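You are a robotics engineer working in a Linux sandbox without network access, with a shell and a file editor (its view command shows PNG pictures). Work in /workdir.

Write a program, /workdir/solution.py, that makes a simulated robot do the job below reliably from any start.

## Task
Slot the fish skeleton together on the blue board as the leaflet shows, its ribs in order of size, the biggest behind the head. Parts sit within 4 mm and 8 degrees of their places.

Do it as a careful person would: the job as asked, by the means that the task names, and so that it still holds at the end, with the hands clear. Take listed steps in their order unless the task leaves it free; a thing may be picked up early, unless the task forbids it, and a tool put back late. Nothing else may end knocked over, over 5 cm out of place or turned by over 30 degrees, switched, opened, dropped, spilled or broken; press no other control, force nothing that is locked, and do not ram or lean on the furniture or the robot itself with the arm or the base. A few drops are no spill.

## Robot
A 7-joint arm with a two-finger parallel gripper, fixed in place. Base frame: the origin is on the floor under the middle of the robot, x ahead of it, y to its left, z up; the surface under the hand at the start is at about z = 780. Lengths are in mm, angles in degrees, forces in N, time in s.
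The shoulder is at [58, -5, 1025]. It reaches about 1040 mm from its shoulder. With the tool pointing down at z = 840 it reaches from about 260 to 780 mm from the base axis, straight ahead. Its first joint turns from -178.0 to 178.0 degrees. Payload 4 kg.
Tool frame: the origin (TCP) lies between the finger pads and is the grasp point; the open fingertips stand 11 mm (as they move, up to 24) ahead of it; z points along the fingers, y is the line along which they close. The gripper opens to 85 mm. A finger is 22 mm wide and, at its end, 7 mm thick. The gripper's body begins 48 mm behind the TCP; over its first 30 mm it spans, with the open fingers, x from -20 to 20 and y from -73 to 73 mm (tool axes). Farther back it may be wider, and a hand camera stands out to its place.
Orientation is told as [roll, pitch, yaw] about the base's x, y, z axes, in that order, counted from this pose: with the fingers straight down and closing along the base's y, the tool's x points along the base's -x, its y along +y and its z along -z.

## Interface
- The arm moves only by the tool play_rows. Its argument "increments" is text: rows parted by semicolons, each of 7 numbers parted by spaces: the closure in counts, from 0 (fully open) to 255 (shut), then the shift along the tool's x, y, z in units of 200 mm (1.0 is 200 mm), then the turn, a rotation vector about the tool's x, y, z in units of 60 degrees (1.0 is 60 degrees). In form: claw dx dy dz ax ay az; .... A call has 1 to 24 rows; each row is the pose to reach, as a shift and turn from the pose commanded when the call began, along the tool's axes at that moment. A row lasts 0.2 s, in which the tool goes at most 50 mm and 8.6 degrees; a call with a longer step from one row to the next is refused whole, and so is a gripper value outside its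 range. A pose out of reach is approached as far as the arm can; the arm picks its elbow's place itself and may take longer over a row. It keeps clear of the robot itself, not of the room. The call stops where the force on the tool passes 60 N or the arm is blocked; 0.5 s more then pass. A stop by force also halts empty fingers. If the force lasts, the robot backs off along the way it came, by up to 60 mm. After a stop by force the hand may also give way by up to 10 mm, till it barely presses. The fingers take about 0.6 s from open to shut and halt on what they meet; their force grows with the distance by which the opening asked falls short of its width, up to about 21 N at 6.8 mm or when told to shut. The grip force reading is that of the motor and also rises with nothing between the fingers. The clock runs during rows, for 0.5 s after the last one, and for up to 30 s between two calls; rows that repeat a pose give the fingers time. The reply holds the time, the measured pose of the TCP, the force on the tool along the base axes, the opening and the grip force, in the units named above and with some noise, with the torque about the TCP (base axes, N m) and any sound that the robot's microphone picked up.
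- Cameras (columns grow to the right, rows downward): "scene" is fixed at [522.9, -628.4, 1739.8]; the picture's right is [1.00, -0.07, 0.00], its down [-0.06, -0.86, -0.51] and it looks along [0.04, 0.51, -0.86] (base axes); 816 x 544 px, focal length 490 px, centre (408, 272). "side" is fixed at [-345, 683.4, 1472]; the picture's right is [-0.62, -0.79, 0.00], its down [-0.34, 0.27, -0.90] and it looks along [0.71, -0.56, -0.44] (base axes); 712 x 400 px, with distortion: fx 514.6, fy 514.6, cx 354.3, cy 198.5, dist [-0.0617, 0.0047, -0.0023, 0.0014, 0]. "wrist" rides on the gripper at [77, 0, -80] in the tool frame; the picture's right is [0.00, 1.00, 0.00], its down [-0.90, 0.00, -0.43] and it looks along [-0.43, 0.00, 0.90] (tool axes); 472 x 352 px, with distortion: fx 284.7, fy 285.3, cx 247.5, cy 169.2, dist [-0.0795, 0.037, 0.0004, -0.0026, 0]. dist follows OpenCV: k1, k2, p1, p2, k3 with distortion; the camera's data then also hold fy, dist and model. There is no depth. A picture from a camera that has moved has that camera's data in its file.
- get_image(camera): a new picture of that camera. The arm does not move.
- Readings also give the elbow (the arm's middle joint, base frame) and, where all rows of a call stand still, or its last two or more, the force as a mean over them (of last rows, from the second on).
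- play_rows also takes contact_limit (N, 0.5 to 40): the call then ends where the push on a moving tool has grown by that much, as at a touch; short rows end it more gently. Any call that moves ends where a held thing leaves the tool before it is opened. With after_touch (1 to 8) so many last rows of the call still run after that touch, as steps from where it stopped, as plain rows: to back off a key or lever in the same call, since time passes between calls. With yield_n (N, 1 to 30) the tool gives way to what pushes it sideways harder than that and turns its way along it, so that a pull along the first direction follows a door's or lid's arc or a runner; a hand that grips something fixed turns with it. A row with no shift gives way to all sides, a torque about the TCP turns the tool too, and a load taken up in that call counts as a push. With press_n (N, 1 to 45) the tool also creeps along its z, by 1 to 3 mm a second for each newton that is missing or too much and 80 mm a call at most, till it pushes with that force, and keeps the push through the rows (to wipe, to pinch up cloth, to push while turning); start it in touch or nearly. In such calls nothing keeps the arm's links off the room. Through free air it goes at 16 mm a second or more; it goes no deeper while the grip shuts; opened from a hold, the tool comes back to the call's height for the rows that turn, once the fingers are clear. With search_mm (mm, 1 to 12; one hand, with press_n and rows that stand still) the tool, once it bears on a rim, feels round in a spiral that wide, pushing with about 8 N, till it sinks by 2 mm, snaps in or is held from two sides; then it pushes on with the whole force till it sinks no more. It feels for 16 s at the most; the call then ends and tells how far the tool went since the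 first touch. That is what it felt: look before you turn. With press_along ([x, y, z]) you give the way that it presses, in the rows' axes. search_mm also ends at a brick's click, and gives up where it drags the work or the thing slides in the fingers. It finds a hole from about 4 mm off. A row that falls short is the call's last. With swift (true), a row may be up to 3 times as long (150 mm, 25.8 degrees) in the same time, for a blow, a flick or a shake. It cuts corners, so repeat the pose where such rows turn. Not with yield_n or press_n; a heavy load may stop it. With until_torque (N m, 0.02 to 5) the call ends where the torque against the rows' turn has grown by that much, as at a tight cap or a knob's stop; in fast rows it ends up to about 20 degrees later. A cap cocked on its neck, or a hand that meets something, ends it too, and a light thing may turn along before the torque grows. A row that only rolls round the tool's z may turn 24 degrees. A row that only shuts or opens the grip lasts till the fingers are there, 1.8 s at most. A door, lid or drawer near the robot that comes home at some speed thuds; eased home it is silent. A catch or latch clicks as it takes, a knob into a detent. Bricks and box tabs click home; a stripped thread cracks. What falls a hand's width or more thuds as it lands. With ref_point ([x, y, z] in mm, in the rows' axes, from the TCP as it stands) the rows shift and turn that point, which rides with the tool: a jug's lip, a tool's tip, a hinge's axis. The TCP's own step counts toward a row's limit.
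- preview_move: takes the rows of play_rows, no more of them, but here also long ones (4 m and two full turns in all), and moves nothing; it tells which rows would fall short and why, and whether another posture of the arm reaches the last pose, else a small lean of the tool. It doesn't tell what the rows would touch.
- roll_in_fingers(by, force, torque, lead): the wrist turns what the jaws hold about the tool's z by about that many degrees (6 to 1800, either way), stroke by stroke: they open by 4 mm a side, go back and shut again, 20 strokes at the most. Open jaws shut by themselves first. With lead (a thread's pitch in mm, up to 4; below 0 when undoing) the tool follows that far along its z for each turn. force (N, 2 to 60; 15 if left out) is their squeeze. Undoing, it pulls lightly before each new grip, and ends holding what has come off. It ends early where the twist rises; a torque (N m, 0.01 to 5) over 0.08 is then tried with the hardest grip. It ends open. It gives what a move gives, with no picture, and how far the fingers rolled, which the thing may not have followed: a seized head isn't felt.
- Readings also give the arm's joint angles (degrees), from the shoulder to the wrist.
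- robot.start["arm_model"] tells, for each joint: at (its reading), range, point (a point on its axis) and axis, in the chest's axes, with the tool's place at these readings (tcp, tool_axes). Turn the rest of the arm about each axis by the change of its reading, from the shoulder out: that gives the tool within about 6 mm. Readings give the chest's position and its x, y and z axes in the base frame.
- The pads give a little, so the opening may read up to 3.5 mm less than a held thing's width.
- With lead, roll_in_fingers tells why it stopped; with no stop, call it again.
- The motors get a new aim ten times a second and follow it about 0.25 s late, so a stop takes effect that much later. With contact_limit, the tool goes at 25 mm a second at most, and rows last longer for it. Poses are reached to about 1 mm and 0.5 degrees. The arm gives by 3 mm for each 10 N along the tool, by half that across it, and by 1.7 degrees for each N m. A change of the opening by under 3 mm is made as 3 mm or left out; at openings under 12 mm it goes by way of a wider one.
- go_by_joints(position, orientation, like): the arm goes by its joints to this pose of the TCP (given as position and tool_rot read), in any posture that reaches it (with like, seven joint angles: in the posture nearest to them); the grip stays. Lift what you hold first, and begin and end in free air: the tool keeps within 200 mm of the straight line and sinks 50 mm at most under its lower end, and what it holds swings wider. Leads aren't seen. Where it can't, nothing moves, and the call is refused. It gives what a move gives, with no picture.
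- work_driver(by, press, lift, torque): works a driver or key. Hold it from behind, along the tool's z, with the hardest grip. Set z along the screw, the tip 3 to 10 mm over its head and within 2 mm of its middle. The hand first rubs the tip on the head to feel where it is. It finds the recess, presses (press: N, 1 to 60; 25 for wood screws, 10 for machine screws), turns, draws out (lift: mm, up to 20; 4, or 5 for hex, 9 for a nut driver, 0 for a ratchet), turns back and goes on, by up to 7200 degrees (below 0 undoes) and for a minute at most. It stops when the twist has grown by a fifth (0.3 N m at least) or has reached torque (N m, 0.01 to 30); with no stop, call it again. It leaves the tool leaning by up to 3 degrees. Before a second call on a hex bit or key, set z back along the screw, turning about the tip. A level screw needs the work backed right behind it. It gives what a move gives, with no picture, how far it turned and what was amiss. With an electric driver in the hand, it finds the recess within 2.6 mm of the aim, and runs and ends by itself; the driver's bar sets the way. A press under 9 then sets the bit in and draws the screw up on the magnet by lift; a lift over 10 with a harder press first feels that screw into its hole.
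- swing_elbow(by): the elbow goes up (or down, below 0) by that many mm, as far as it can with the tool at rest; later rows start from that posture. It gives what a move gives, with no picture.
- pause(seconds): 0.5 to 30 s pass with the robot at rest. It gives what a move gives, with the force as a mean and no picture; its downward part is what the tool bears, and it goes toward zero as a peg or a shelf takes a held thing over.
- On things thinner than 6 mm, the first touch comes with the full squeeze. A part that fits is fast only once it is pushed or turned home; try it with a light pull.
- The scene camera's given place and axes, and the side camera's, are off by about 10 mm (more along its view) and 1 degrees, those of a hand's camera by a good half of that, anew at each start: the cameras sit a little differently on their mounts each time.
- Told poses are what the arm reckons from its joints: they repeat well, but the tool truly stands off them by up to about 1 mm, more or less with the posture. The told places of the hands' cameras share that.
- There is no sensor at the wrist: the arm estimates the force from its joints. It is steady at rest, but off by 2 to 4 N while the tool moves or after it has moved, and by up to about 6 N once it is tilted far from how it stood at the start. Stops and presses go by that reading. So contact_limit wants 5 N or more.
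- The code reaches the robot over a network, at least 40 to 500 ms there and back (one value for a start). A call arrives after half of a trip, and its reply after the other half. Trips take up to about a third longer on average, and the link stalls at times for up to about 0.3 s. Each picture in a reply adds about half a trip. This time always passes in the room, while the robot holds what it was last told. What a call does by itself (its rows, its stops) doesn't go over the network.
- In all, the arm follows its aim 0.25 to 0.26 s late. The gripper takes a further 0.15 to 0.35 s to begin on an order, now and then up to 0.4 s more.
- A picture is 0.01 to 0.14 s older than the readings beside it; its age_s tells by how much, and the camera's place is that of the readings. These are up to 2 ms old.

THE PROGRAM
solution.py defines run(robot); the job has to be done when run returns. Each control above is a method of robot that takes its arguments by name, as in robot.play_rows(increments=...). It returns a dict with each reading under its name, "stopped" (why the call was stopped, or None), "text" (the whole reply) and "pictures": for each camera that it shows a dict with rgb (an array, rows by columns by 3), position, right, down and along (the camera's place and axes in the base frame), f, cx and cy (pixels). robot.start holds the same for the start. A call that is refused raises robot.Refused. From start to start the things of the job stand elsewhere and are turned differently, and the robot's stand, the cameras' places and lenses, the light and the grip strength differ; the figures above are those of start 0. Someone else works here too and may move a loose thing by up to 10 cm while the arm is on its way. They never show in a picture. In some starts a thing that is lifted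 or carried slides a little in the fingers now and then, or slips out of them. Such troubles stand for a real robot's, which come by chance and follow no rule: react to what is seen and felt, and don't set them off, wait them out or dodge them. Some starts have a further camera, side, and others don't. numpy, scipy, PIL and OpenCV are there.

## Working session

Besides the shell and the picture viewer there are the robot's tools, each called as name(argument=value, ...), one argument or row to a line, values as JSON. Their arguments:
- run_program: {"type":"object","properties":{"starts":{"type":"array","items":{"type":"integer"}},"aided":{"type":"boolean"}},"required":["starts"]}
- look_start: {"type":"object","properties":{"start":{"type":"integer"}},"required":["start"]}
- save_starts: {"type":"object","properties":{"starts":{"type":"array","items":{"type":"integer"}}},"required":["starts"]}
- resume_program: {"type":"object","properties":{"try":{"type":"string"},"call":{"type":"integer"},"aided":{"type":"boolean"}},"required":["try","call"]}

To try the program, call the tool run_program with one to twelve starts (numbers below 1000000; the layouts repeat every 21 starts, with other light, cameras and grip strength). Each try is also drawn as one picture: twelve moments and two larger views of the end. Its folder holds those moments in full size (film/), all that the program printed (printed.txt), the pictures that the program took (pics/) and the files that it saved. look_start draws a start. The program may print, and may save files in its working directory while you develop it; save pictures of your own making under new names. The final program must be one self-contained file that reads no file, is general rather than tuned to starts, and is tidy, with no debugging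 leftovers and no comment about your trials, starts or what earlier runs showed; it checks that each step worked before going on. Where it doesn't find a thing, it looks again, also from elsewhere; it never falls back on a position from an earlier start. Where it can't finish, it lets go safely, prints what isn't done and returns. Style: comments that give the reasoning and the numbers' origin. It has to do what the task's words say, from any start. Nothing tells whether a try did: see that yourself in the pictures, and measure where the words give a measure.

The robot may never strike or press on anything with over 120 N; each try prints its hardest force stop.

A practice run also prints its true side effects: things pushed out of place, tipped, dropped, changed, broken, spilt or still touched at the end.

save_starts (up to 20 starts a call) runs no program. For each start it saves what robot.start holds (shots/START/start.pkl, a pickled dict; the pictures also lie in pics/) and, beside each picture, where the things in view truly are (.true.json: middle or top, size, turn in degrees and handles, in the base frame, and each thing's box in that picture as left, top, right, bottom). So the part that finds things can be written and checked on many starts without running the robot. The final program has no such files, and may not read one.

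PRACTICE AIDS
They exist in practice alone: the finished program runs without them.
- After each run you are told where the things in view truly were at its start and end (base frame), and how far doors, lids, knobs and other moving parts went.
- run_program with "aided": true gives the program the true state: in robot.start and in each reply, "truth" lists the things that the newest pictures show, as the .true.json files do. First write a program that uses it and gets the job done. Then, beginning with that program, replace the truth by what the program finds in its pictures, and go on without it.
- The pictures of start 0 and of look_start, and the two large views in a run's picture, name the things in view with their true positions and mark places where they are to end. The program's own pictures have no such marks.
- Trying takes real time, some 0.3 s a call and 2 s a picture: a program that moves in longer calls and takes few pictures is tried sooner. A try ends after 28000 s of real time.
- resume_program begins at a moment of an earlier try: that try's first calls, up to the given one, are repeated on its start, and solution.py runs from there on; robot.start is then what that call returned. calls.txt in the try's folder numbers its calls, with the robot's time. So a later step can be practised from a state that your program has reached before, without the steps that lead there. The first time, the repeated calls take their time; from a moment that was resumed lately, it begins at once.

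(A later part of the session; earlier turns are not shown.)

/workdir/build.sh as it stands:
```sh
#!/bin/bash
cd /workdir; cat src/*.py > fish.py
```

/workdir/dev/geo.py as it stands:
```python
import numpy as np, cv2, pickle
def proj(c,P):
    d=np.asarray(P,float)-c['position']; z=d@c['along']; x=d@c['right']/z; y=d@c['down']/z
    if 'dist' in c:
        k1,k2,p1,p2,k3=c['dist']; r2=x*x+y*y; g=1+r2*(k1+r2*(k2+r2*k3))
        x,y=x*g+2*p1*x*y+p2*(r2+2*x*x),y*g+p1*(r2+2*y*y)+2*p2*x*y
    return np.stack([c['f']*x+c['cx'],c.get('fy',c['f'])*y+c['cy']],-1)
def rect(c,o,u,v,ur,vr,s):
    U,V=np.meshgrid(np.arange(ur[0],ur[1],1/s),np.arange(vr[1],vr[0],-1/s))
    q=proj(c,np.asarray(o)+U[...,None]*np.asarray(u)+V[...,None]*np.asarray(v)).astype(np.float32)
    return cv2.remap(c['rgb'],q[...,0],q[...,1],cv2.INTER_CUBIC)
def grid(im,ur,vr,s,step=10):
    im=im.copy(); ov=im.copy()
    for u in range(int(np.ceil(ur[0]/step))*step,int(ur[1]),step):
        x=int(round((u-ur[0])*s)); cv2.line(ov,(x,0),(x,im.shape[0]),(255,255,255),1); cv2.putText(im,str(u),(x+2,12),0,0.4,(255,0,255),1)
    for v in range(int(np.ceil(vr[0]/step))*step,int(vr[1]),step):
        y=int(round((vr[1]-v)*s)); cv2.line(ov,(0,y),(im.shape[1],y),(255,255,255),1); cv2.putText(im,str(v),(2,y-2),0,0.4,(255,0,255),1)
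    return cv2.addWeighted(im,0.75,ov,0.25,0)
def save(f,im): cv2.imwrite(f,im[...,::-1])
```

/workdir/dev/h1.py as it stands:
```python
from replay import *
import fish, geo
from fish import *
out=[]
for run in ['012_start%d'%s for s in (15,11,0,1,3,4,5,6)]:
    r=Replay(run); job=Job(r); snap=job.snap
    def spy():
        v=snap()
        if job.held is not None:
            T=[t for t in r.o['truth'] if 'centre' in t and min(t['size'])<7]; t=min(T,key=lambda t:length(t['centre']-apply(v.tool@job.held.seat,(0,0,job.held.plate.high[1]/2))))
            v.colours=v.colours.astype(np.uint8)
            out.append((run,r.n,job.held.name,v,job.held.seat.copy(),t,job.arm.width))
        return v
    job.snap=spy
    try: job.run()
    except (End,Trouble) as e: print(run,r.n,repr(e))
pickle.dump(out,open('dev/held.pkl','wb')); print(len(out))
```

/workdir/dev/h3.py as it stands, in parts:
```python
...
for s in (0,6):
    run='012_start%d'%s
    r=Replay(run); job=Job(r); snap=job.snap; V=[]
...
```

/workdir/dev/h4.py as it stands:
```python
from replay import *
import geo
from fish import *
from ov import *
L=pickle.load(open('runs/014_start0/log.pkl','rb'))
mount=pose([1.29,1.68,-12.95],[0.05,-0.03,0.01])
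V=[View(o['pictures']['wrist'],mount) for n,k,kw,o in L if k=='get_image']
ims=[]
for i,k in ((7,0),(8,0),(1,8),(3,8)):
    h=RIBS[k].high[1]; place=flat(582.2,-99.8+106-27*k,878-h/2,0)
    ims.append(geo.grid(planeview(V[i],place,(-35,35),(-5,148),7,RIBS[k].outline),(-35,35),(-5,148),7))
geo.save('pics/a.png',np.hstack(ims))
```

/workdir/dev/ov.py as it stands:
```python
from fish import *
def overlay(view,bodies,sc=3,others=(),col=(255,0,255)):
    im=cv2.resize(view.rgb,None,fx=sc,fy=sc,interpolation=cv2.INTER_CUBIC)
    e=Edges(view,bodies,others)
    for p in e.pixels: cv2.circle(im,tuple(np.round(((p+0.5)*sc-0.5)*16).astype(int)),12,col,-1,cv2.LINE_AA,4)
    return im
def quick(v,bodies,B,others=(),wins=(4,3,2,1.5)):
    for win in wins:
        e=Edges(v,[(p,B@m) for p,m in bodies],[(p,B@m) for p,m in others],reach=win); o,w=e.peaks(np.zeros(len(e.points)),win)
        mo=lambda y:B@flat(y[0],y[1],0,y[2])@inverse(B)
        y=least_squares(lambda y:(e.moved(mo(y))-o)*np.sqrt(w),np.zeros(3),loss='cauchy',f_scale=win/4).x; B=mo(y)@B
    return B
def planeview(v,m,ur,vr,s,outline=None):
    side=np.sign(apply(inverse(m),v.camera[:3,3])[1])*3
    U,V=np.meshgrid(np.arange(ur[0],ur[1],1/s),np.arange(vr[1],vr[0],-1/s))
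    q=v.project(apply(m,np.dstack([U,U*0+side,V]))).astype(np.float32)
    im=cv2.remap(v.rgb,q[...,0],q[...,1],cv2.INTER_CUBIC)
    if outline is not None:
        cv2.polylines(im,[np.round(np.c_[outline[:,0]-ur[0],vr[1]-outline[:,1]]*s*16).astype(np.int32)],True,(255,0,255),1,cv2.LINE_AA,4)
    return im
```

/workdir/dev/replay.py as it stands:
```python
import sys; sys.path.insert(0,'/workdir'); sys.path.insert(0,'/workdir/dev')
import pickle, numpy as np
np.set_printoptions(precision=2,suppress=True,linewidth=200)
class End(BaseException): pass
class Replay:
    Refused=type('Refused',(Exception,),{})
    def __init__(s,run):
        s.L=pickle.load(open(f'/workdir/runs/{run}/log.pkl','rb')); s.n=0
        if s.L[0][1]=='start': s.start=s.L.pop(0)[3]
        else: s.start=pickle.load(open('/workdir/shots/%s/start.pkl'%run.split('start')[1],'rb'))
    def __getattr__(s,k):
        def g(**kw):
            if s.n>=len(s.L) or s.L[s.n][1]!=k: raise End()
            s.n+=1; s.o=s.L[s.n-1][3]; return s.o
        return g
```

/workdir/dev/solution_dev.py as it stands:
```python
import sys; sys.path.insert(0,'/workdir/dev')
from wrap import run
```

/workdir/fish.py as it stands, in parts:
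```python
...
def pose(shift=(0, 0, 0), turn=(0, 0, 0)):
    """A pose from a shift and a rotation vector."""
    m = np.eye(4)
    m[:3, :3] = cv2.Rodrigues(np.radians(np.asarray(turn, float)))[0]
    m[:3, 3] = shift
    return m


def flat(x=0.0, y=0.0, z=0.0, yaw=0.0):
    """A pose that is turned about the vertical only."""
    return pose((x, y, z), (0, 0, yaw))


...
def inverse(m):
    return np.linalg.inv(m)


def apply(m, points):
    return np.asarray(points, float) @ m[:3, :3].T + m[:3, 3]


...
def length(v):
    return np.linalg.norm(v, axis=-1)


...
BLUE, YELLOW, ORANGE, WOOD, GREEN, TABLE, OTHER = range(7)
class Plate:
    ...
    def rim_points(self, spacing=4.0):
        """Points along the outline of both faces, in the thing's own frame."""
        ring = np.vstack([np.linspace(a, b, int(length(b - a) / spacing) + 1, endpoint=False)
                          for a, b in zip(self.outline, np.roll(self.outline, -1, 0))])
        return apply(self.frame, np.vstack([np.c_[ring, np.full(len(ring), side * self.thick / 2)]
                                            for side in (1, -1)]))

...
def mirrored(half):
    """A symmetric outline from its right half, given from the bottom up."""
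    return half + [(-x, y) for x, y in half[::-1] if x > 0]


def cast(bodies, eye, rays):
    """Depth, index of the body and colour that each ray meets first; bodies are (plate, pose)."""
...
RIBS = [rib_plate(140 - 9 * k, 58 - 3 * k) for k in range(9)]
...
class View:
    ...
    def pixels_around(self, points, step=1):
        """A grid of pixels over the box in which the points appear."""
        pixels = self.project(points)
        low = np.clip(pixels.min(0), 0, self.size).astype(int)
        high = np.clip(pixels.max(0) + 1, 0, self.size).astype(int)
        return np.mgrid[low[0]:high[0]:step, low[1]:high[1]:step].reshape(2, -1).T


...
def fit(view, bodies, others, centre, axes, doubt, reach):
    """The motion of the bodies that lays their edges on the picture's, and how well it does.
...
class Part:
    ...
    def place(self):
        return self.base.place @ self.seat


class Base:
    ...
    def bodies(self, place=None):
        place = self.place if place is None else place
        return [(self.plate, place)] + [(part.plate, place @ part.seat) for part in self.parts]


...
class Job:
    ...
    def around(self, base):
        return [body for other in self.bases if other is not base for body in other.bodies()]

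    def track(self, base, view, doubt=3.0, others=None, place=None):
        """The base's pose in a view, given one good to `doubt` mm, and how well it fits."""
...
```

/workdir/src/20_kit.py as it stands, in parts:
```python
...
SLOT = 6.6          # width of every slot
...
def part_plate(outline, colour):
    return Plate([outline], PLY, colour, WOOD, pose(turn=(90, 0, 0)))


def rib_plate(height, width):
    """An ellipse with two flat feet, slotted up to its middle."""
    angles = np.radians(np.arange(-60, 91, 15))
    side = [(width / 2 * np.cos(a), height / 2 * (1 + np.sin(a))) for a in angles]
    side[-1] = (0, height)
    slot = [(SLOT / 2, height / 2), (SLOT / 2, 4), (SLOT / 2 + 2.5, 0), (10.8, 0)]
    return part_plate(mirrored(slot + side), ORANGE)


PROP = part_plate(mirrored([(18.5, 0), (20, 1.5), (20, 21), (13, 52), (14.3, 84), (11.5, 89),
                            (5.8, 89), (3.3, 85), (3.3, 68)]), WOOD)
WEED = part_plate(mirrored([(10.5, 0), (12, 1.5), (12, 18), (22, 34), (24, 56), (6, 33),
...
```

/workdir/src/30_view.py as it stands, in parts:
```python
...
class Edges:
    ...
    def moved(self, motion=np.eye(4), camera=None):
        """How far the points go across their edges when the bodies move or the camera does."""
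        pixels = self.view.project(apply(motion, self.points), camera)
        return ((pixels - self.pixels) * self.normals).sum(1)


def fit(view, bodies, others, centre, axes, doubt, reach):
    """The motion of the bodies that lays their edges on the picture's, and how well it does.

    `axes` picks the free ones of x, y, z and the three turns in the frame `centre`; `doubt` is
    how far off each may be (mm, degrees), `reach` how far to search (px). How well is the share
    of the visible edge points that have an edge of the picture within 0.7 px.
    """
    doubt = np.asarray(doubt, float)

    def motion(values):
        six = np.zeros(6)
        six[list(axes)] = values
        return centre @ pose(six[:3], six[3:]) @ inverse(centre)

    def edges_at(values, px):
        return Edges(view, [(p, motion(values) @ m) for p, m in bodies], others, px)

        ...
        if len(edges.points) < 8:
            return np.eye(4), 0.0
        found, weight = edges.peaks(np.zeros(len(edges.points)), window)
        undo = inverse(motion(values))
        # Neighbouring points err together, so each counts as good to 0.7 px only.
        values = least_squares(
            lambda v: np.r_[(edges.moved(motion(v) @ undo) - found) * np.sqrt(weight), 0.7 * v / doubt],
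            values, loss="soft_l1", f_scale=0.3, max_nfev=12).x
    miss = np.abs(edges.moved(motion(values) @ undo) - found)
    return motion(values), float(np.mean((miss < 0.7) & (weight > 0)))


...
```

View /workdir/pics/a.png

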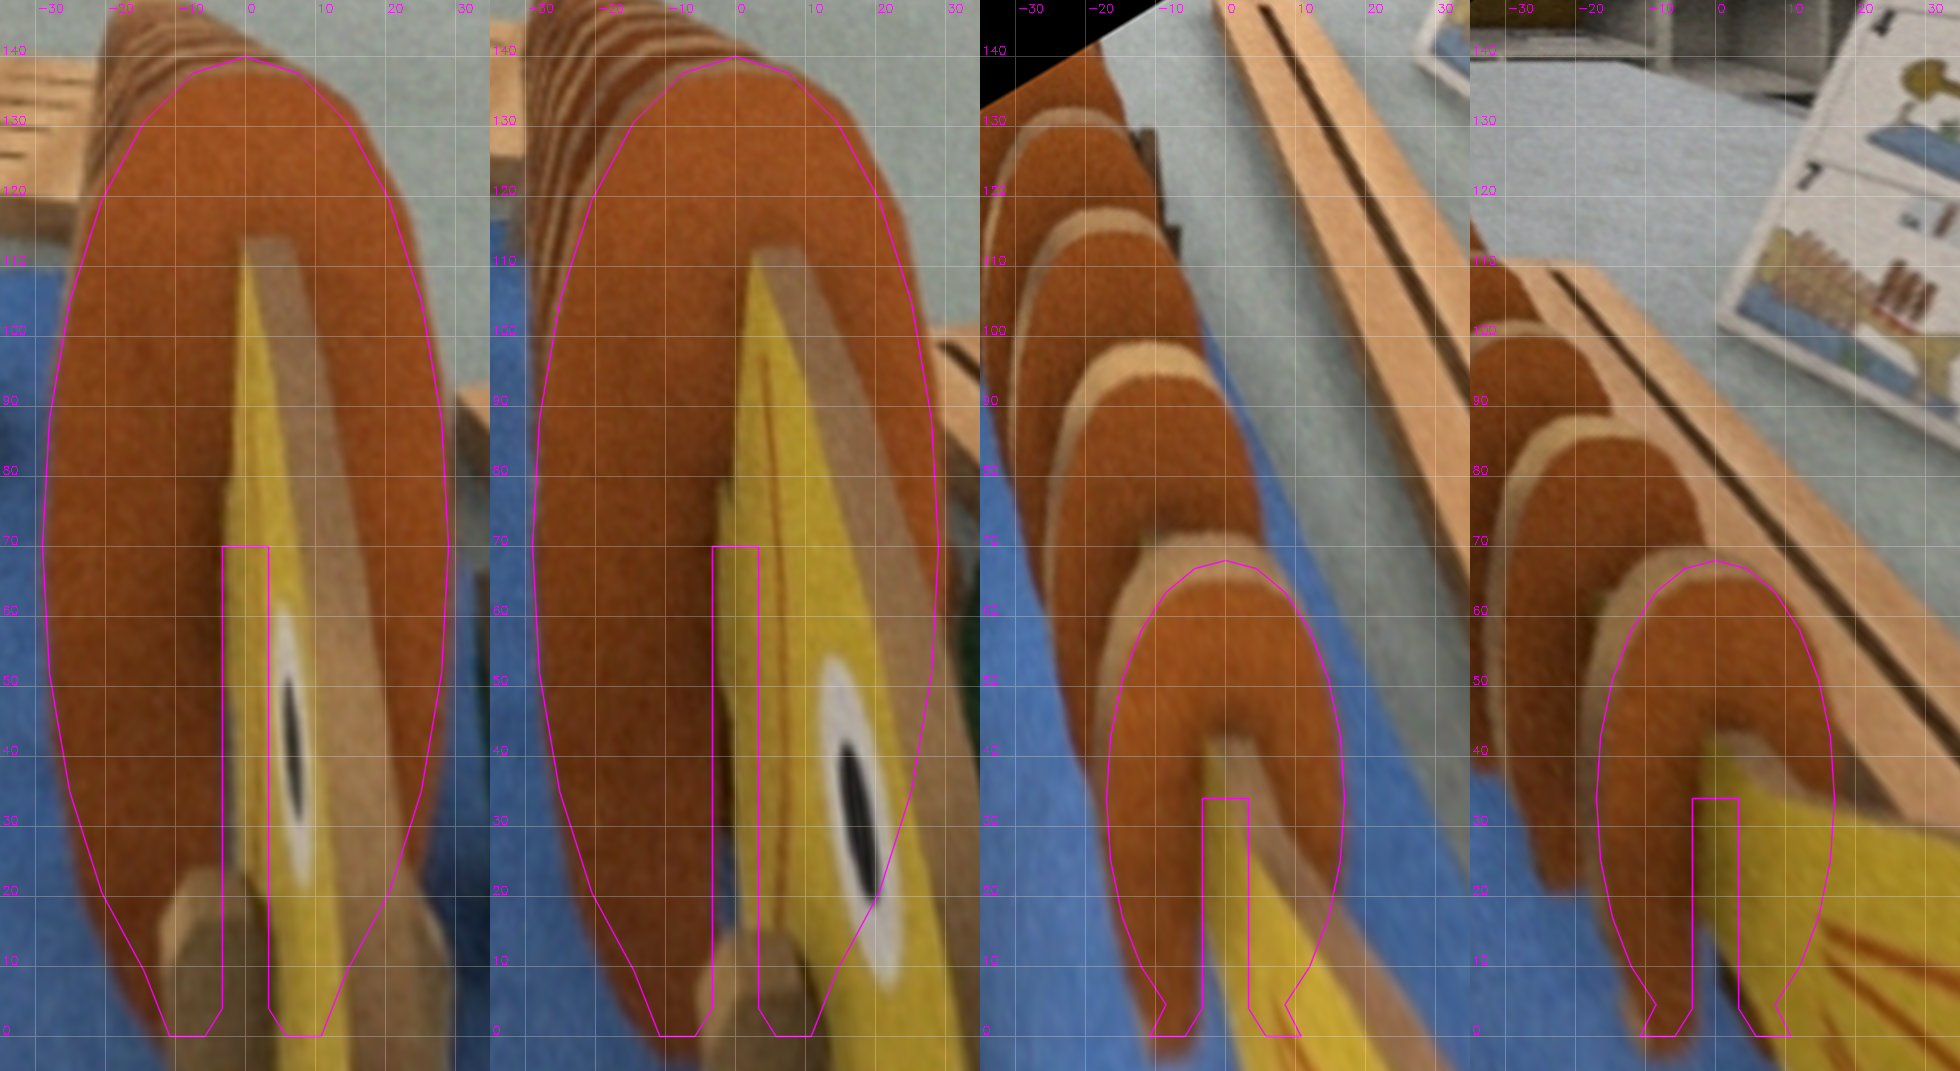

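```bash
cd /workdir && cat >> dev/h4.py <<'E'
from scipy.ndimage import map_coordinates
for i,k in ((7,0),(8,0),(6,0),(1,8),(3,8),(2,8)):
    h=RIBS[k].high[1]; w=RIBS[k].high[0]; place=flat(582.2,-99.8+106-27*k,878-h/2,0)
    s=10; im=planeview(V[i],place,(-40,40),(-10,150),s).astype(np.float32)
    im=cv2.GaussianBlur(im,(0,0),4); f=np.log(im[...,0]+6)-np.log(im[...,1]+6)
    pts=[]
    for a in np.radians(np.arange(-90,270,5)):
        t=np.linspace(0.8,1.25,200); x=w*np.cos(a)*t; z=h/2-2.5+h/2*np.sin(a)*t
        p=map_coordinates(f,[(150-z)*s,(x+40)*s],order=1,mode='nearest'); g=-np.gradient(p); j=g.argmax()
        if p[:20].mean()>0.55 and p[:20].mean()-p[min(j+25,199)]>0.2: pts.append((x[j],z[j],np.degrees(a)))
    pts=np.array(pts)
    def res(v):
        X=np.abs(pts[:,0]-v[0])/w; Z=np.abs(pts[:,1]-h/2-v[1])/(h/2); r=(X**v[2]+Z**v[3]); gr=np.hypot(v[2]*X**(v[2]-1)/w,v[3]*Z**(v[3]-1)/(h/2)); return (r-1)/gr
    up=pts[:,1]>0.15*h; keep=pts; pts=pts[up]
    r=least_squares(res,[0,-2.5,2.3,2.3],loss='cauchy',f_scale=0.3); print(i,k,r.x,len(pts),np.median(np.abs(r.fun)))
    if i in (7,8,3): print('  ',[(round(x-r.x[0],1),round(z-r.x[1],1)) for x,z,a in keep if (x<0)][::-1])
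E
python3 dev/h4.py | sed 's/np.float64//g'
```

```text
7 0 [ 0.17 -2.38  2.56  2.18] 47 0.3037435509068935
   [((-17.8), (9.2)), ((-19.7), (13.6)), ((-21.5), (18.3)), ((-23.5), (22.6)), ((-24.8), (28.3)), ((-25.9), (34.0)), ((-27.3), (39.4)), ((-28.3), (45.1)), ((-28.2), (51.8)), ((-28.9), (57.6)), ((-29.2), (63.7)), ((-29.3), (69.9)), ((-29.6), (76.1)), ((-29.0), (82.1)), ((-28.5), (88.2)), ((-28.4), (94.7)), ((-27.3), (100.4)), ((-26.6), (106.7)), ((-24.5), (111.0)), ((-23.1), (116.2)), ((-21.4), (121.0)), ((-21.0), (141.6)), ((-13.6), (139.1)), ((-10.9), (141.1)), ((-7.8), (139.0)), ((-5.3), (139.5)), ((-3.0), (146.9))]
8 0 [-0.18  1.11  1.99  2.46] 35 0.4676221845524526
   [((-7.9), (-6.2)), ((-10.4), (-3.6)), ((-12.9), (-1.6)), ((-15.4), (1.4)), ((-17.3), (6.0)), ((-19.4), (10.0)), ((-21.3), (14.6)), ((-23.3), (18.8)), ((-24.2), (25.1)), ((-25.4), (30.8)), ((-26.0), (36.9)), ((-27.2), (42.4)), ((-27.8), (48.3)), ((-28.2), (54.3)), ((-28.3), (60.4)), ((-28.5), (66.4)), ((-28.5), (72.4)), ((-29.1), (78.8)), ((-28.9), (85.2)), ((-28.5), (91.6)), ((-29.0), (99.3)), ((-29.4), (107.6)), ((-22.8), (132.4)), ((-14.5), (142.2)), ((-7.9), (139.6)), ((-5.2), (139.9)), ((-2.5), (139.8))]
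6 0 [ 0.48 -4.25  2.42  2.69] 46 0.6035496627903405
1 8 [ 0.04 -2.97  2.71  2.13] 46 0.18304456370404304
3 8 [ 0.87 -2.67  2.42  2.22] 42 0.23800988802266929
   [((-7.2), (-0.7)), ((-8.9), (-0.2)), ((-11.0), (-0.9)), ((-12.6), (0.8)), ((-13.6), (3.9)), ((-13.2), (9.5)), ((-14.3), (11.7)), ((-15.1), (14.2)), ((-16.3), (16.3)), ((-17.6), (18.5)), ((-18.7), (21.2)), ((-16.6), (25.7)), ((-17.4), (28.3)), ((-17.2), (31.3)), ((-16.7), (34.2)), ((-17.4), (37.1)), ((-17.1), (39.9)), ((-17.3), (43.0)), ((-16.3), (45.4)), ((-16.2), (48.5)), ((-15.5), (51.1)), ((-14.0), (52.6)), ((-13.7), (55.8)), ((-12.9), (58.2)), ((-11.8), (60.3)), ((-10.6), (61.9)), ((-9.6), (64.6)), ((-8.1), (65.2)), ((-6.7), (66.0)), ((-5.3), (67.2)), ((-3.8), (67.4)), ((-2.3), (67.5))]
2 8 [ 0.14 -2.15  2.49  2.45] 38 0.18433348653642687
```

```bash
cd /workdir && cp dev/solution_dev.py solution.py && python3 - <<'E'
p='src/20_kit.py'; s=open(p).read()
a=s.index("def rib_plate"); b=s.index("PROP = ")
s=s[:a]+'''def rib_plate(height, width):
    """An oval (a superellipse of power 2.4) with two flat feet, slotted up to its middle."""
    angles = np.radians(np.arange(-75, 76, 15))
    side = zip(width / 2 * np.cos(angles) ** (2 / 2.4),
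               height / 2 * (1 + np.sign(angles) * np.abs(np.sin(angles)) ** (2 / 2.4)))
    side = [(x, z) for x, z in side if x > 12 or z > height / 2]
    slot = [(SLOT / 2, height / 2), (SLOT / 2, 4), (SLOT / 2 + 2.5, 0), (10.8, 0)]
    return part_plate(mirrored(slot + side + [(0, height)]), ORANGE)


'''+s[b:]
open(p,'w').write(s)
E
./build.sh; python3 dev/h1.py >/dev/null; cat > dev/h5.py <<'E'
from replay import *
import geo
from fish import *
from ov import overlay
D=pickle.load(open('dev/held.pkl','rb'))
ims=[]
for run,n,name,v,seat,t,w in D:
    plate=v.hand[-1][0]; v.hand=v.hand[:-1]; place=v.tool@seat
    centre=place@pose(apply(inverse(seat),(0,0,10)))
    m,q=fit(v,[(plate,place)],[],centre,(0,1,2),(2,1,9),20)
    d=(inverse(place)@m@place)[:3,3]
    tr=apply(inverse(place),t['centre'])-[(plate.low[0]+plate.high[0])/2,0,plate.high[1]/2]
    print(run[4:],name.ljust(9),'fit',d,'q %.2f'%q,'truth',tr,'err',d-tr)
E
python3 dev/h5.py
```

```text
start11 prop      fit [ 1.67 -0.36  3.3 ] q 0.89 truth [1.29 0.33 0.51] err [ 0.38 -0.68  2.79]
start11 prop      fit [ 1.72 -0.32  4.22] q 0.80 truth [ 0.79 -0.29 -0.2 ] err [ 0.93 -0.03  4.42]
start11 seaweed   fit [-0.18 -0.3   1.5 ] q 0.49 truth [-0.49  0.46  0.2 ] err [ 0.31 -0.76  1.3 ]
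start11 seaweed   fit [-0.14 -0.26  3.87] q 0.69 truth [-0.76  0.6   2.44] err [ 0.62 -0.86  1.43]
start11 backbone  fit [ 0.06 -0.45  2.01] q 0.69 truth [-1.03 -0.37  0.31] err [ 1.1  -0.08  1.7 ]
start11 rib 1     fit [-0.49 -0.04  0.03] q 0.76 truth [-0.36 -0.18 -0.3 ] err [-0.13  0.14  0.34]
start11 rib 2     fit [5.33 0.02 2.48] q 0.95 truth [5.55 0.38 0.3 ] err [-0.22 -0.36  2.18]
start0 prop      fit [0.27 0.11 0.82] q 0.82 truth [-0.29  0.13  0.5 ] err [ 0.56 -0.02  0.32]
start0 prop      fit [0.55 0.11 2.29] q 0.96 truth [ 0.17 -0.04  0.2 ] err [0.38 0.15 2.09]
start0 seaweed   fit [0.01 0.07 0.79] q 0.78 truth [ 1.12  0.56 -0.4 ] err [-1.11 -0.49  1.19]
start0 seaweed   fit [-0.7  -0.45  0.88] q 0.93 truth [ 0.35  0.33 -0.3 ] err [-1.05 -0.78  1.18]
start0 backbone  fit [-0.3   0.36  1.32] q 0.93 truth [ 0.08 -0.19 -0.09] err [-0.38  0.55  1.4 ]
start0 rib 1     fit [-1.18  0.46 -0.93] q 0.89 truth [-0.12  0.3   0.1 ] err [-1.06  0.16 -1.03]
start0 rib 2     fit [-0.22 -0.04  0.27] q 0.83 truth [-0.07  0.18 -0.3 ] err [-0.15 -0.21  0.57]
start0 rib 3     fit [-0.23  0.42  2.22] q 0.91 truth [-0.23 -0.17  0.1 ] err [-0.    0.59  2.12]
start0 rib 4     fit [-0.5   0.14  0.16] q 0.88 truth [-0.74  0.2  -0.3 ] err [ 0.24 -0.06  0.46]
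start0 rib 5     fit [-1.16  0.26 -2.89] q 0.90 truth [0.24 0.41 0.2 ] err [-1.4  -0.14 -3.09]
start0 rib 6     fit [-0.56  0.28 -2.28] q 0.90 truth [-0.86  0.77  0.4 ] err [ 0.3  -0.49 -2.68]
start0 rib 7     fit [-0.54  0.7   0.1 ] q 0.90 truth [-1.19  0.5   0.2 ] err [ 0.65  0.2  -0.1 ]
start0 rib 8     fit [ 2.84 -0.3   4.2 ] q 0.72 truth [ 0.74 -0.7   0.5 ] err [2.1 0.4 3.7]
start0 rib 9     fit [-0.39  0.14  1.1 ] q 0.83 truth [-0.34 -0.27  0.4 ] err [-0.05  0.42  0.7 ]
start1 prop      fit [ 1.05 -0.63  1.66] q 0.88 truth [0.4  0.07 0.1 ] err [ 0.65 -0.7   1.56]
start1 prop      fit [ 1.37 -0.85  1.67] q 0.78 truth [ 0.84  0.27 -0.3 ] err [ 0.53 -1.12  1.97]
start1 seaweed   fit [-0.38  0.49 -6.85] q 0.51 truth [-0.56  0.2   0.3 ] err [ 0.18  0.29 -7.15]
start1 seaweed   fit [-0.57 -0.22  0.53] q 0.89 truth [-0.79  0.36 -0.2 ] err [ 0.22 -0.58  0.73]
start1 backbone  fit [-0.24 -0.31  0.96] q 0.86 truth [-1.44  0.23 -0.51] err [ 1.2  -0.54  1.47]
start1 rib 1     fit [-0.44 -0.75 -1.5 ] q 0.89 truth [-0.18  0.56 -4.  ] err [-0.26 -1.31  2.5 ]
start3 prop      fit [ 2.45 -0.14  2.87] q 0.90 truth [-0.26 -0.76  0.4 ] err [2.71 0.63 2.47]
start3 prop      fit [ 2.22 -0.14  3.24] q 0.89 truth [-0.87 -0.26  0.5 ] err [3.1  0.12 2.75]
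start3 seaweed   fit [-0.84  0.2   2.12] q 0.56 truth [ 1.4  -0.43 -0.1 ] err [-2.24  0.63  2.22]
start3 seaweed   fit [ 3.31  0.03 -1.9 ] q 0.58 truth [-0.08 -0.74  0.4 ] err [ 3.39  0.77 -2.3 ]
start3 backbone  fit [-0.77 -0.2   2.65] q 0.80 truth [-0.47 -0.2   1.4 ] err [-0.3  -0.01  1.25]
start3 rib 1     fit [ 1.89  0.04 -5.5 ] q 0.76 truth [ 0.11 -0.36 -4.8 ] err [ 1.78  0.4  -0.7 ]
start4 prop      fit [ 1.21 -0.35  2.4 ] q 0.90 truth [-0.12  0.4   0.8 ] err [ 1.33 -0.75  1.6 ]
start4 prop      fit [ 1.42 -0.24  2.62] q 0.87 truth [-0.45 -0.27  0.8 ] err [1.87 0.03 1.82]
start4 seaweed   fit [0.9  0.09 7.9 ] q 0.43 truth [0.   0.24 0.3 ] err [ 0.9  -0.14  7.6 ]
start4 seaweed   fit [ 2.58 -0.01 -1.5 ] q 0.38 truth [ 0.33 -0.2   0.4 ] err [ 2.24  0.19 -1.89]
start4 backbone  fit [ 0.29 -0.59  4.09] q 0.72 truth [ 0.08 -0.2  -0.09] err [ 0.22 -0.39  4.18]
start4 rib 1     fit [-0.96  0.07 -0.9 ] q 0.91 truth [-0.95 -0.26  0.6 ] err [-0.01  0.33 -1.5 ]
start4 rib 2     fit [-0.17 -0.38  0.17] q 0.78 truth [ 0.42 -0.28  0.3 ] err [-0.59 -0.1  -0.13]
start4 rib 3     fit [0.43 0.24 0.69] q 0.76 truth [-0.01  0.66  0.2 ] err [ 0.45 -0.43  0.49]
start4 rib 4     fit [ 0.54 -0.01  2.06] q 0.67 truth [-0.46  0.2   0.5 ] err [ 1.   -0.21  1.56]
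start4 rib 5     fit [-0.69  0.06 -4.75] q 0.84 truth [-0.63 -0.11 -5.2 ] err [-0.06  0.17  0.45]
start5 prop      fit [ 0.95 -0.08  1.99] q 0.87 truth [ 1.07 -0.07  0.1 ] err [-0.13 -0.01  1.89]
start5 prop      fit [ 0.83 -0.19  2.44] q 0.92 truth [ 1.05  0.07 -0.4 ] err [-0.22 -0.26  2.84]
start5 seaweed   fit [ 0.28 -0.77  1.75] q 0.69 truth [0.21 0.8  0.4 ] err [ 0.07 -1.57  1.35]
start5 seaweed   fit [ 0.11 -0.51  1.73] q 0.87 truth [0.3  1.51 0.11] err [-0.19 -2.03  1.63]
start5 backbone  fit [ 1.83 -0.48  2.29] q 0.87 truth [1.4  0.75 0.67] err [ 0.43 -1.23  1.62]
start6 prop      fit [ 0.93 -0.61  2.18] q 0.92 truth [-0.73  0.43  0.6 ] err [ 1.66 -1.05  1.58]
start6 prop      fit [ 1.03 -0.57  2.27] q 0.96 truth [-0.16 -0.27  0.5 ] err [ 1.19 -0.3   1.77]
start6 seaweed   fit [-0.91 -0.49  1.3 ] q 0.68 truth [-1.49 -0.06  0.7 ] err [ 0.57 -0.43  0.6 ]
start6 seaweed   fit [-2.13  0.26 -1.82] q 0.78 truth [-1.35 -0.37  0.  ] err [-0.78  0.63 -1.82]
start6 backbone  fit [-0.12 -0.02  1.  ] q 0.83 truth [-0.68  0.11  0.08] err [ 0.56 -0.13  0.92]
start6 rib 1     fit [-0.66 -0.37  0.07] q 0.85 truth [-0.98  0.37 -0.  ] err [ 0.32 -0.74  0.08]
start6 rib 2     fit [-0.26 -0.42 -0.36] q 0.84 truth [-0.37 -0.04 -0.3 ] err [ 0.12 -0.38 -0.06]
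start6 rib 3     fit [ 0.11 -0.3   1.79] q 0.83 truth [-0.66  0.4   0.7 ] err [ 0.77 -0.7   1.09]
start6 rib 4     fit [-0.27 -0.42  1.82] q 0.83 truth [-1.18  0.91 -0.6 ] err [ 0.92 -1.33  2.42]
start6 rib 5     fit [-0.03 -0.55  1.03] q 0.84 truth [-0.6 -0.1 -0.9] err [ 0.56 -0.45  1.93]
start6 rib 6     fit [-0.54 -0.27  0.97] q 0.83 truth [-0.04  0.3  -0.4 ] err [-0.5  -0.57  1.37]
start6 rib 7     fit [-0.15 -0.33  1.87] q 0.77 truth [-0.53 -0.1   0.3 ] err [ 0.38 -0.23  1.56]
start6 rib 8     fit [ 1.08 -0.62 -0.03] q 0.77 truth [-0.46 -0.35  0.5 ] err [ 1.54 -0.26 -0.53]
start6 rib 9     fit [-0.89 -0.62 -5.22] q 0.84 truth [-0.65  0.16 -0.2 ] err [-0.24 -0.78 -5.02]
```

```bash
cd /workdir && cat > dev/t1.py <<'E'
from replay import *
from fish import *
import time
rng=np.random.default_rng(0)
def agreement(view,bodies,others):
    px=view.pixels_around(apply(np.eye(4),np.vstack([apply(m,p.rim_points(40)) for p,m in bodies])),4)
    px=np.mgrid[0:view.size[0]:5,0:view.size[1]:5].reshape(2,-1).T
    eye,rays=view.camera[:3,3],view.rays(px)
    d,which,drawn=cast(bodies+others+view.hand,eye,rays); seen=view.colours[px[:,1],px[:,0]]
    own=(which>=0)&(which<len(bodies)); ok=(seen!=OTHER)&(drawn!=OTHER)
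    face=bodies[0][0].face
    a=ok&own; miss=a&((seen==TABLE)|((seen==BLUE)!=(drawn==BLUE))); extra=ok&(which<0)&(seen==face)
    return (miss.sum()+extra.sum())/max(a.sum(),1)
res=[]
for s in (0,6,4):
    r=Replay('012_start%d'%s); job=Job(r); track=job.track
    def spy(base,view,doubt=3.0,others=None,place=None):
        out=track(base,view,doubt,others,place)
        if doubt==3 and r.n>36:
            t=time.time(); row=[]
            for k in range(4):
                if k==0: off=flat(*rng.uniform(-7,7,2),0,rng.uniform(-1,1))
                elif k==1: off=flat(rng.uniform(20,100)*rng.choice([-1,1]),0,0,0)
                else:
                    a=rng.uniform(0,6.3); off=flat(*(np.array([np.cos(a),np.sin(a)])*rng.uniform(20,100)),0,rng.uniform(-10,10)*(k==3))
                p,q=track(base,view,10,None,out[0]@off)
                row.append((length((inverse(out[0])@p)[:2,3]),q,agreement(view,base.bodies(p),job.around(base))))
            print(s,r.n,base.name[:10].ljust(10),' | '.join('%5.1f q%.2f a%.2f'%x for x in row),'%.1fs'%(time.time()-t))
        return out
    job.track=spy
    try: job.run()
    except (End,Trouble) as e: print(repr(e))
E
python3 dev/t1.py
```

```text
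0 39 block of 5   0.0 q0.91 a0.01 |  29.1 q0.34 a0.29 |  67.1 q0.19 a0.99 |  87.0 q0.12 a1.14 0.9s
0 45 board        0.0 q0.98 a0.01 |  77.2 q0.59 a0.56 |  92.7 q0.07 a1.35 |  62.3 q0.15 a0.81 0.5s
0 52 block of 4   0.0 q0.87 a0.01 |  76.5 q0.35 a0.76 |  90.2 q0.26 a0.84 |  68.7 q0.30 a1.26 0.8s
0 58 board        0.0 q1.00 a0.01 |  44.9 q0.65 a0.21 |  97.5 q0.55 a0.73 |  71.5 q0.11 a0.80 0.5s
0 65 block of 5   0.0 q0.86 a0.01 |  89.2 q0.33 a0.67 |  29.9 q0.12 a0.36 |  43.5 q0.18 a0.46 1.0s
0 71 board        0.0 q0.93 a0.03 |  56.1 q0.81 a0.08 |  38.1 q0.11 a0.57 |  32.6 q0.15 a0.32 0.6s
0 79 block of 4   0.0 q0.75 a0.02 |  42.0 q0.23 a0.37 |  25.9 q0.13 a0.34 |  53.5 q0.16 a0.50 1.0s
0 85 board        0.0 q0.82 a0.02 | 100.3 q0.60 a0.12 |  56.5 q0.23 a0.25 |  60.3 q0.11 a1.00 0.6s
0 93 strip        2.2 q0.84 a0.10 |  95.5 q0.83 a0.11 |  88.8 q0.18 a1.84 |  94.6 q0.27 a0.57 0.8s
0 99 board        0.0 q0.98 a0.04 |  90.1 q0.81 a0.10 |  66.8 q0.32 a1.02 |  82.8 q0.10 a1.03 0.6s
0 107 block of 5   0.0 q0.91 a0.01 |  27.5 q0.22 a0.29 |  13.8 q0.23 a0.17 |  75.8 q0.22 a0.72 0.8s
0 113 board        0.0 q0.99 a0.05 |  27.3 q0.72 a0.15 |  60.0 q0.32 a0.72 |  33.1 q0.23 a0.48 0.9s
0 120 block of 4   0.0 q0.93 a0.01 |  38.3 q0.21 a0.37 |  80.3 q0.17 a0.88 |  56.9 q0.16 a0.39 0.8s
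0 126 board        0.0 q0.97 a0.05 |  59.3 q0.51 a0.32 |  86.0 q0.23 a0.96 |  88.5 q0.20 a0.80 1.0s
0 133 block of 4   0.0 q0.81 a0.01 |  26.8 q0.22 a0.25 |  72.5 q0.13 a0.79 |  92.5 q0.17 a1.33 0.7s
0 139 board        0.0 q0.94 a0.05 |  52.1 q0.43 a0.36 |  95.1 q0.36 a0.49 |  35.8 q0.22 a0.61 0.7s
0 146 block of 5   0.0 q0.93 a0.01 | 107.5 q0.17 a1.05 |  84.3 q0.14 a0.82 | 101.3 q0.07 a1.38 0.6s
0 152 board        0.0 q0.93 a0.05 |  28.5 q0.52 a0.22 |  87.4 q0.10 a1.41 |  92.1 q0.18 a0.88 0.8s
0 159 block of 4   0.0 q0.92 a0.01 |  58.5 q0.23 a0.55 |  58.1 q0.20 a0.57 |  96.0 q0.18 a1.59 0.4s
0 165 board        0.0 q0.87 a0.04 |  28.9 q0.49 a0.21 |  68.1 q0.20 a0.75 |  59.2 q0.20 a0.59 0.8s
0 172 block of 5   0.0 q0.96 a0.01 |  76.0 q0.29 a0.69 |  88.4 q0.16 a0.91 |  75.2 q0.13 a0.88 0.5s
0 178 board        0.0 q0.85 a0.04 |  89.3 q0.38 a0.44 |  56.5 q0.16 a0.85 |  54.3 q0.17 a1.00 0.9s
0 185 block of 5   0.0 q0.96 a0.01 |  38.0 q0.35 a0.32 |  82.8 q0.18 a0.86 |  36.7 q0.16 a0.35 0.5s
0 191 board        0.0 q0.82 a0.04 |  62.4 q0.32 a0.34 | 107.0 q0.14 a1.64 |  53.2 q0.14 a0.90 1.3s
0 198 block of 4   0.0 q0.74 a0.01 |  45.1 q0.25 a0.45 |  72.3 q0.15 a0.81 |  41.9 q0.13 a0.44 0.4s
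0 204 board        0.0 q0.83 a0.03 |  58.1 q0.35 a0.27 |  45.1 q0.17 a0.56 |  79.7 q0.09 a1.46 1.6s
0 211 block of 5   2.9 q0.79 a0.01 |  76.1 q0.28 a0.75 | 103.5 q0.21 a1.06 |  93.1 q0.34 a1.42 0.7s
0 217 board        0.0 q0.82 a0.02 |  88.6 q0.32 a0.41 |  24.6 q0.17 a0.50 |  64.6 q0.17 a0.57 1.5s
6 41 block of 5   0.0 q0.84 a0.01 |  98.5 q0.14 a0.98 |  92.6 q0.12 a1.92 |  73.2 q0.19 a0.72 1.0s
6 47 board        0.0 q0.99 a0.01 |  97.9 q0.52 a0.92 |  30.5 q0.15 a0.35 |  55.4 q0.12 a0.95 0.6s
6 54 block of 4   0.0 q0.80 a0.01 |  34.5 q0.26 a0.35 |  48.1 q0.13 a0.60 |  73.8 q0.11 a0.75 0.7s
6 60 board        0.0 q1.00 a0.01 |  46.4 q0.58 a0.20 |  30.3 q0.67 a0.14 |  31.6 q0.18 a0.21 0.5s
6 67 block of 5   0.0 q0.85 a0.01 |  59.1 q0.21 a0.95 |  71.1 q0.11 a0.88 |  22.4 q0.12 a0.39 0.7s
6 73 board        0.0 q1.00 a0.01 |  93.9 q0.82 a0.01 |  72.6 q0.09 a1.01 |  36.2 q0.05 a0.31 0.6s
6 80 block of 4   0.0 q0.82 a0.01 |  78.2 q0.15 a1.26 |  39.8 q0.23 a0.51 |  61.7 q0.10 a0.39 1.0s
6 86 board        0.0 q0.88 a0.02 |  51.6 q0.78 a0.09 |  87.4 q0.08 a1.17 |  17.3 q0.16 a0.43 0.6s
6 93 strip        0.0 q0.82 a0.11 |  37.2 q0.73 a0.11 |  89.9 q0.04 a1.92 |  51.4 q0.09 a1.25 0.9s
6 99 board        0.0 q0.93 a0.02 |  70.4 q0.75 a0.10 | 116.3 q0.27 a1.04 |  16.3 q0.15 a0.35 0.7s
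6 106 block of 5   0.0 q0.90 a0.01 |  31.6 q0.22 a0.32 | 114.6 q0.06 a1.66 |  42.1 q0.12 a0.54 0.8s
6 112 board        0.0 q0.98 a0.05 |  66.7 q0.45 a0.33 |  82.3 q0.63 a0.38 |  67.4 q0.34 a0.96 0.7s
6 119 block of 4   0.0 q0.88 a0.01 |  38.1 q0.21 a0.42 |  78.6 q0.08 a0.85 |  69.1 q0.09 a0.73 0.7s
6 125 board        0.0 q0.99 a0.07 |  81.5 q0.50 a0.42 |  54.2 q0.48 a0.32 |  71.9 q0.14 a0.85 0.8s
6 132 block of 4   0.0 q0.82 a0.01 |  58.5 q0.13 a0.55 |  51.4 q0.16 a0.48 |  81.1 q0.10 a0.91 0.6s
6 138 board        0.0 q0.98 a0.04 |  60.2 q0.44 a0.33 |  54.8 q0.20 a0.65 | 100.8 q0.07 a1.33 0.9s
6 145 block of 5   0.0 q0.92 a0.01 |  58.6 q0.20 a0.55 |  57.4 q0.12 a0.57 |  22.1 q0.37 a0.14 0.7s
6 151 board        0.0 q0.94 a0.03 |  85.9 q0.32 a0.41 |  40.8 q0.13 a0.63 |  66.4 q0.14 a0.78 1.1s
6 158 block of 4   0.0 q0.96 a0.01 |  69.9 q0.19 a0.65 |  54.8 q0.12 a0.72 |  58.4 q0.05 a0.58 0.6s
6 164 board        0.0 q0.95 a0.03 |  93.5 q0.30 a0.45 |  81.3 q0.10 a0.78 | 105.6 q0.10 a1.36 1.2s
6 171 block of 5   0.0 q0.94 a0.01 |  96.2 q0.21 a0.88 |  58.8 q0.27 a0.44 |  73.7 q0.07 a0.95 0.6s
6 177 board        0.0 q0.89 a0.04 |  56.8 q0.36 a0.31 |  37.6 q0.14 a0.64 |  12.2 q0.18 a0.27 1.3s
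6 184 block of 5   0.0 q0.96 a0.01 |  76.0 q0.35 a0.72 |  76.0 q0.34 a0.71 |  31.0 q0.27 a0.17 0.7s
6 190 board        0.0 q0.86 a0.02 |  89.4 q0.36 a0.40 |  47.5 q0.10 a0.81 |  78.6 q0.07 a1.15 1.3s
6 197 block of 4   0.0 q0.89 a0.01 |  83.0 q0.19 a0.79 |  49.2 q0.14 a0.53 |  46.1 q0.06 a0.53 0.6s
6 203 board        0.0 q0.87 a0.02 |  65.6 q0.30 a0.31 |  30.5 q0.14 a0.42 |  23.8 q0.13 a0.39 1.4s
6 210 block of 5   0.0 q0.95 a0.01 |  58.5 q0.22 a0.58 |  39.0 q0.39 a0.22 |  99.0 q0.04 a1.35 0.7s
6 216 board        0.0 q0.81 a0.02 |  65.9 q0.34 a0.30 |  62.2 q0.09 a0.58 |  67.1 q0.08 a1.34 1.3s
4 40 block of 5   0.0 q0.90 a0.01 |  57.7 q0.27 a0.58 |  77.8 q0.12 a0.81 |  50.1 q0.14 a0.96 0.7s
4 46 board        0.0 q0.98 a0.02 |  67.4 q0.56 a0.47 |  65.8 q0.02 a0.98 |  73.5 q0.00 a1.20 0.3s
4 53 block of 4   0.0 q0.84 a0.01 |  38.9 q0.28 a0.40 |  42.9 q0.16 a0.75 |  40.9 q0.13 a0.38 0.6s
4 59 board        0.0 q0.96 a0.01 |  64.4 q0.55 a0.39 |  33.0 q0.21 a0.51 |  94.4 q0.02 a1.61 0.4s
4 66 block of 5   0.0 q0.88 a0.02 |  37.9 q0.30 a0.14 |  56.4 q0.15 a0.54 |  82.7 q0.07 a0.90 0.6s
4 72 board        0.0 q0.91 a0.02 |  90.1 q0.88 a0.07 |  82.4 q0.04 a0.59 |  54.4 q0.02 a0.81 0.5s
4 80 block of 4   0.0 q0.80 a0.02 |  82.2 q0.13 a0.43 |  19.5 q0.14 a0.24 |  84.7 q0.16 a1.91 0.6s
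4 86 board        0.0 q0.86 a0.04 |  49.3 q0.83 a0.10 |  39.1 q0.12 a0.53 |  95.3 q0.02 a1.73 0.4s
4 93 strip        5.5 q0.79 a0.09 |  24.0 q0.82 a0.10 |  63.3 q0.07 a2.00 |  34.7 q0.14 a1.11 0.5s
4 99 board        0.0 q0.94 a0.02 |  81.9 q0.79 a0.11 |  90.9 q0.28 a0.91 |  40.1 q0.05 a0.63 0.5s
4 106 block of 5   0.0 q0.92 a0.01 |  76.9 q0.14 a0.72 |  51.9 q0.16 a0.53 |  75.6 q0.19 a0.73 0.5s
4 112 board        0.0 q0.99 a0.10 |  39.2 q0.52 a0.29 |  64.0 q0.16 a0.78 |  89.0 q0.19 a0.63 0.6s
4 119 block of 4   0.0 q0.87 a0.01 |  98.7 q0.05 a0.94 |  30.9 q0.11 a0.31 |  54.9 q0.05 a0.41 0.4s
4 125 board        0.0 q0.98 a0.05 |  55.0 q0.54 a0.30 |  79.7 q0.16 a0.73 |  59.8 q0.11 a1.13 0.6s
4 132 block of 4   0.0 q0.84 a0.01 |  38.2 q0.20 a0.36 |  69.5 q0.17 a0.56 |  28.8 q0.10 a0.22 0.4s
4 138 board        0.0 q0.95 a0.06 |  33.8 q0.53 a0.24 |  78.6 q0.16 a0.80 |  22.6 q0.14 a0.56 0.6s
4 145 block of 5   0.0 q0.94 a0.00 |  84.4 q0.17 a0.83 |  98.4 q0.11 a1.21 |  84.3 q0.06 a1.00 0.5s
4 151 board        0.0 q0.93 a0.06 |  35.2 q0.44 a0.27 |  46.9 q0.14 a0.68 |  39.7 q0.14 a0.66 0.9s
4 158 block of 4   0.0 q0.96 a0.00 |  45.0 q0.22 a0.45 |  41.6 q0.12 a0.42 |  93.1 q0.06 a1.17 0.4s
4 164 board        0.0 q0.89 a0.05 |  52.3 q0.37 a0.33 |  76.9 q0.16 a0.83 |  32.4 q0.11 a0.51 0.8s
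Trouble("the rib 5 didn't go home")
```

```bash
cd /workdir && python3 - <<'E'
p='src/30_view.py'; s=open(p).read()
s=s.replace("""How well is the share
    of the visible edge points that have an edge of the picture within 0.7 px.
""","""How well is the share
    of the visible edge points that have an edge of the picture within 0.7 px. It is counted for
    each axis over the points that tell about it, and the worst counts: a board's long sides fit
    however far it has slid along them.
""")
s=s.replace("""    miss = np.abs(edges.moved(motion(values) @ undo) - found)
    return motion(values), float(np.mean((miss < 0.7) & (weight > 0)))
""","""    at = edges.moved(motion(values) @ undo)
    fits = (np.abs(at - found) < 0.7) & (weight > 0)
    telling = np.array([edges.moved(motion(values + 0.1 * e) @ undo) - at for e in np.eye(len(axes))]) ** 2
    return motion(values), float(np.min(telling @ fits / (telling.sum(1) + 1e-9)))
""")
open(p,'w').write(s)
s=open('dev/t1.py').read()
s=s.replace("print(s,r.n,base.name[:10]","res.append((base.name[:5]+('L' if abs(base.place[:3,0]@view.tool[:3,0])>0.7 and 'block' not in base.name else ''),row)); 0 and print(s,r.n,base.name[:10]").replace("(0,6,4)","(0,6,4,3,1)").replace(",agreement(view,base.bodies(p),job.around(base))",",0")
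s+='''
for k in sorted({r[0] for r in res}):
    R=np.array([x for r in res if r[0]==k for x in r[1]]); good=R[R[:,0]<1.5,1]; bad=R[R[:,0]>=1.5]
    print(k,'right',np.sort(good)[:10],len(good),'\\n    wrong',bad[np.argsort(-bad[:,1])][:7,:2].round(2).tolist())
'''
open('dev/t1.py','w').write(s)
E
./build.sh; python3 dev/t1.py
```

```text
Trouble("the rib 5 didn't go home")
Trouble("the rib 1 didn't go home")
Trouble("the rib 1 didn't go home")
block right [0.63 0.66 0.66 0.73 0.73 0.76 0.76 0.76 0.78 0.79] 44 
    wrong [[76.5, 0.27], [93.14, 0.27], [75.96, 0.25], [37.98, 0.25], [75.98, 0.25], [58.76, 0.22], [68.7, 0.22]]
board right [0.66 0.69 0.71 0.75 0.75 0.77 0.78 0.78 0.79 0.81] 35 
    wrong [[35.24, 0.36], [28.52, 0.36], [30.26, 0.32], [30.26, 0.31], [33.84, 0.3], [28.94, 0.3], [89.3, 0.27]]
boardL right [0.33 0.36 0.47 0.49 0.51 0.53 0.55 0.66 0.67 0.74] 15 
    wrong [[17.33, 0.25], [33.91, 0.24], [27.16, 0.24], [56.46, 0.23], [90.13, 0.23], [100.34, 0.11], [21.64, 0.11]]
stripL right [0.42 0.61] 2 
    wrong [[24.57, 0.53], [26.97, 0.53], [2.17, 0.47], [5.96, 0.23], [51.7, 0.18], [94.57, 0.17], [5.45, 0.13]]
```

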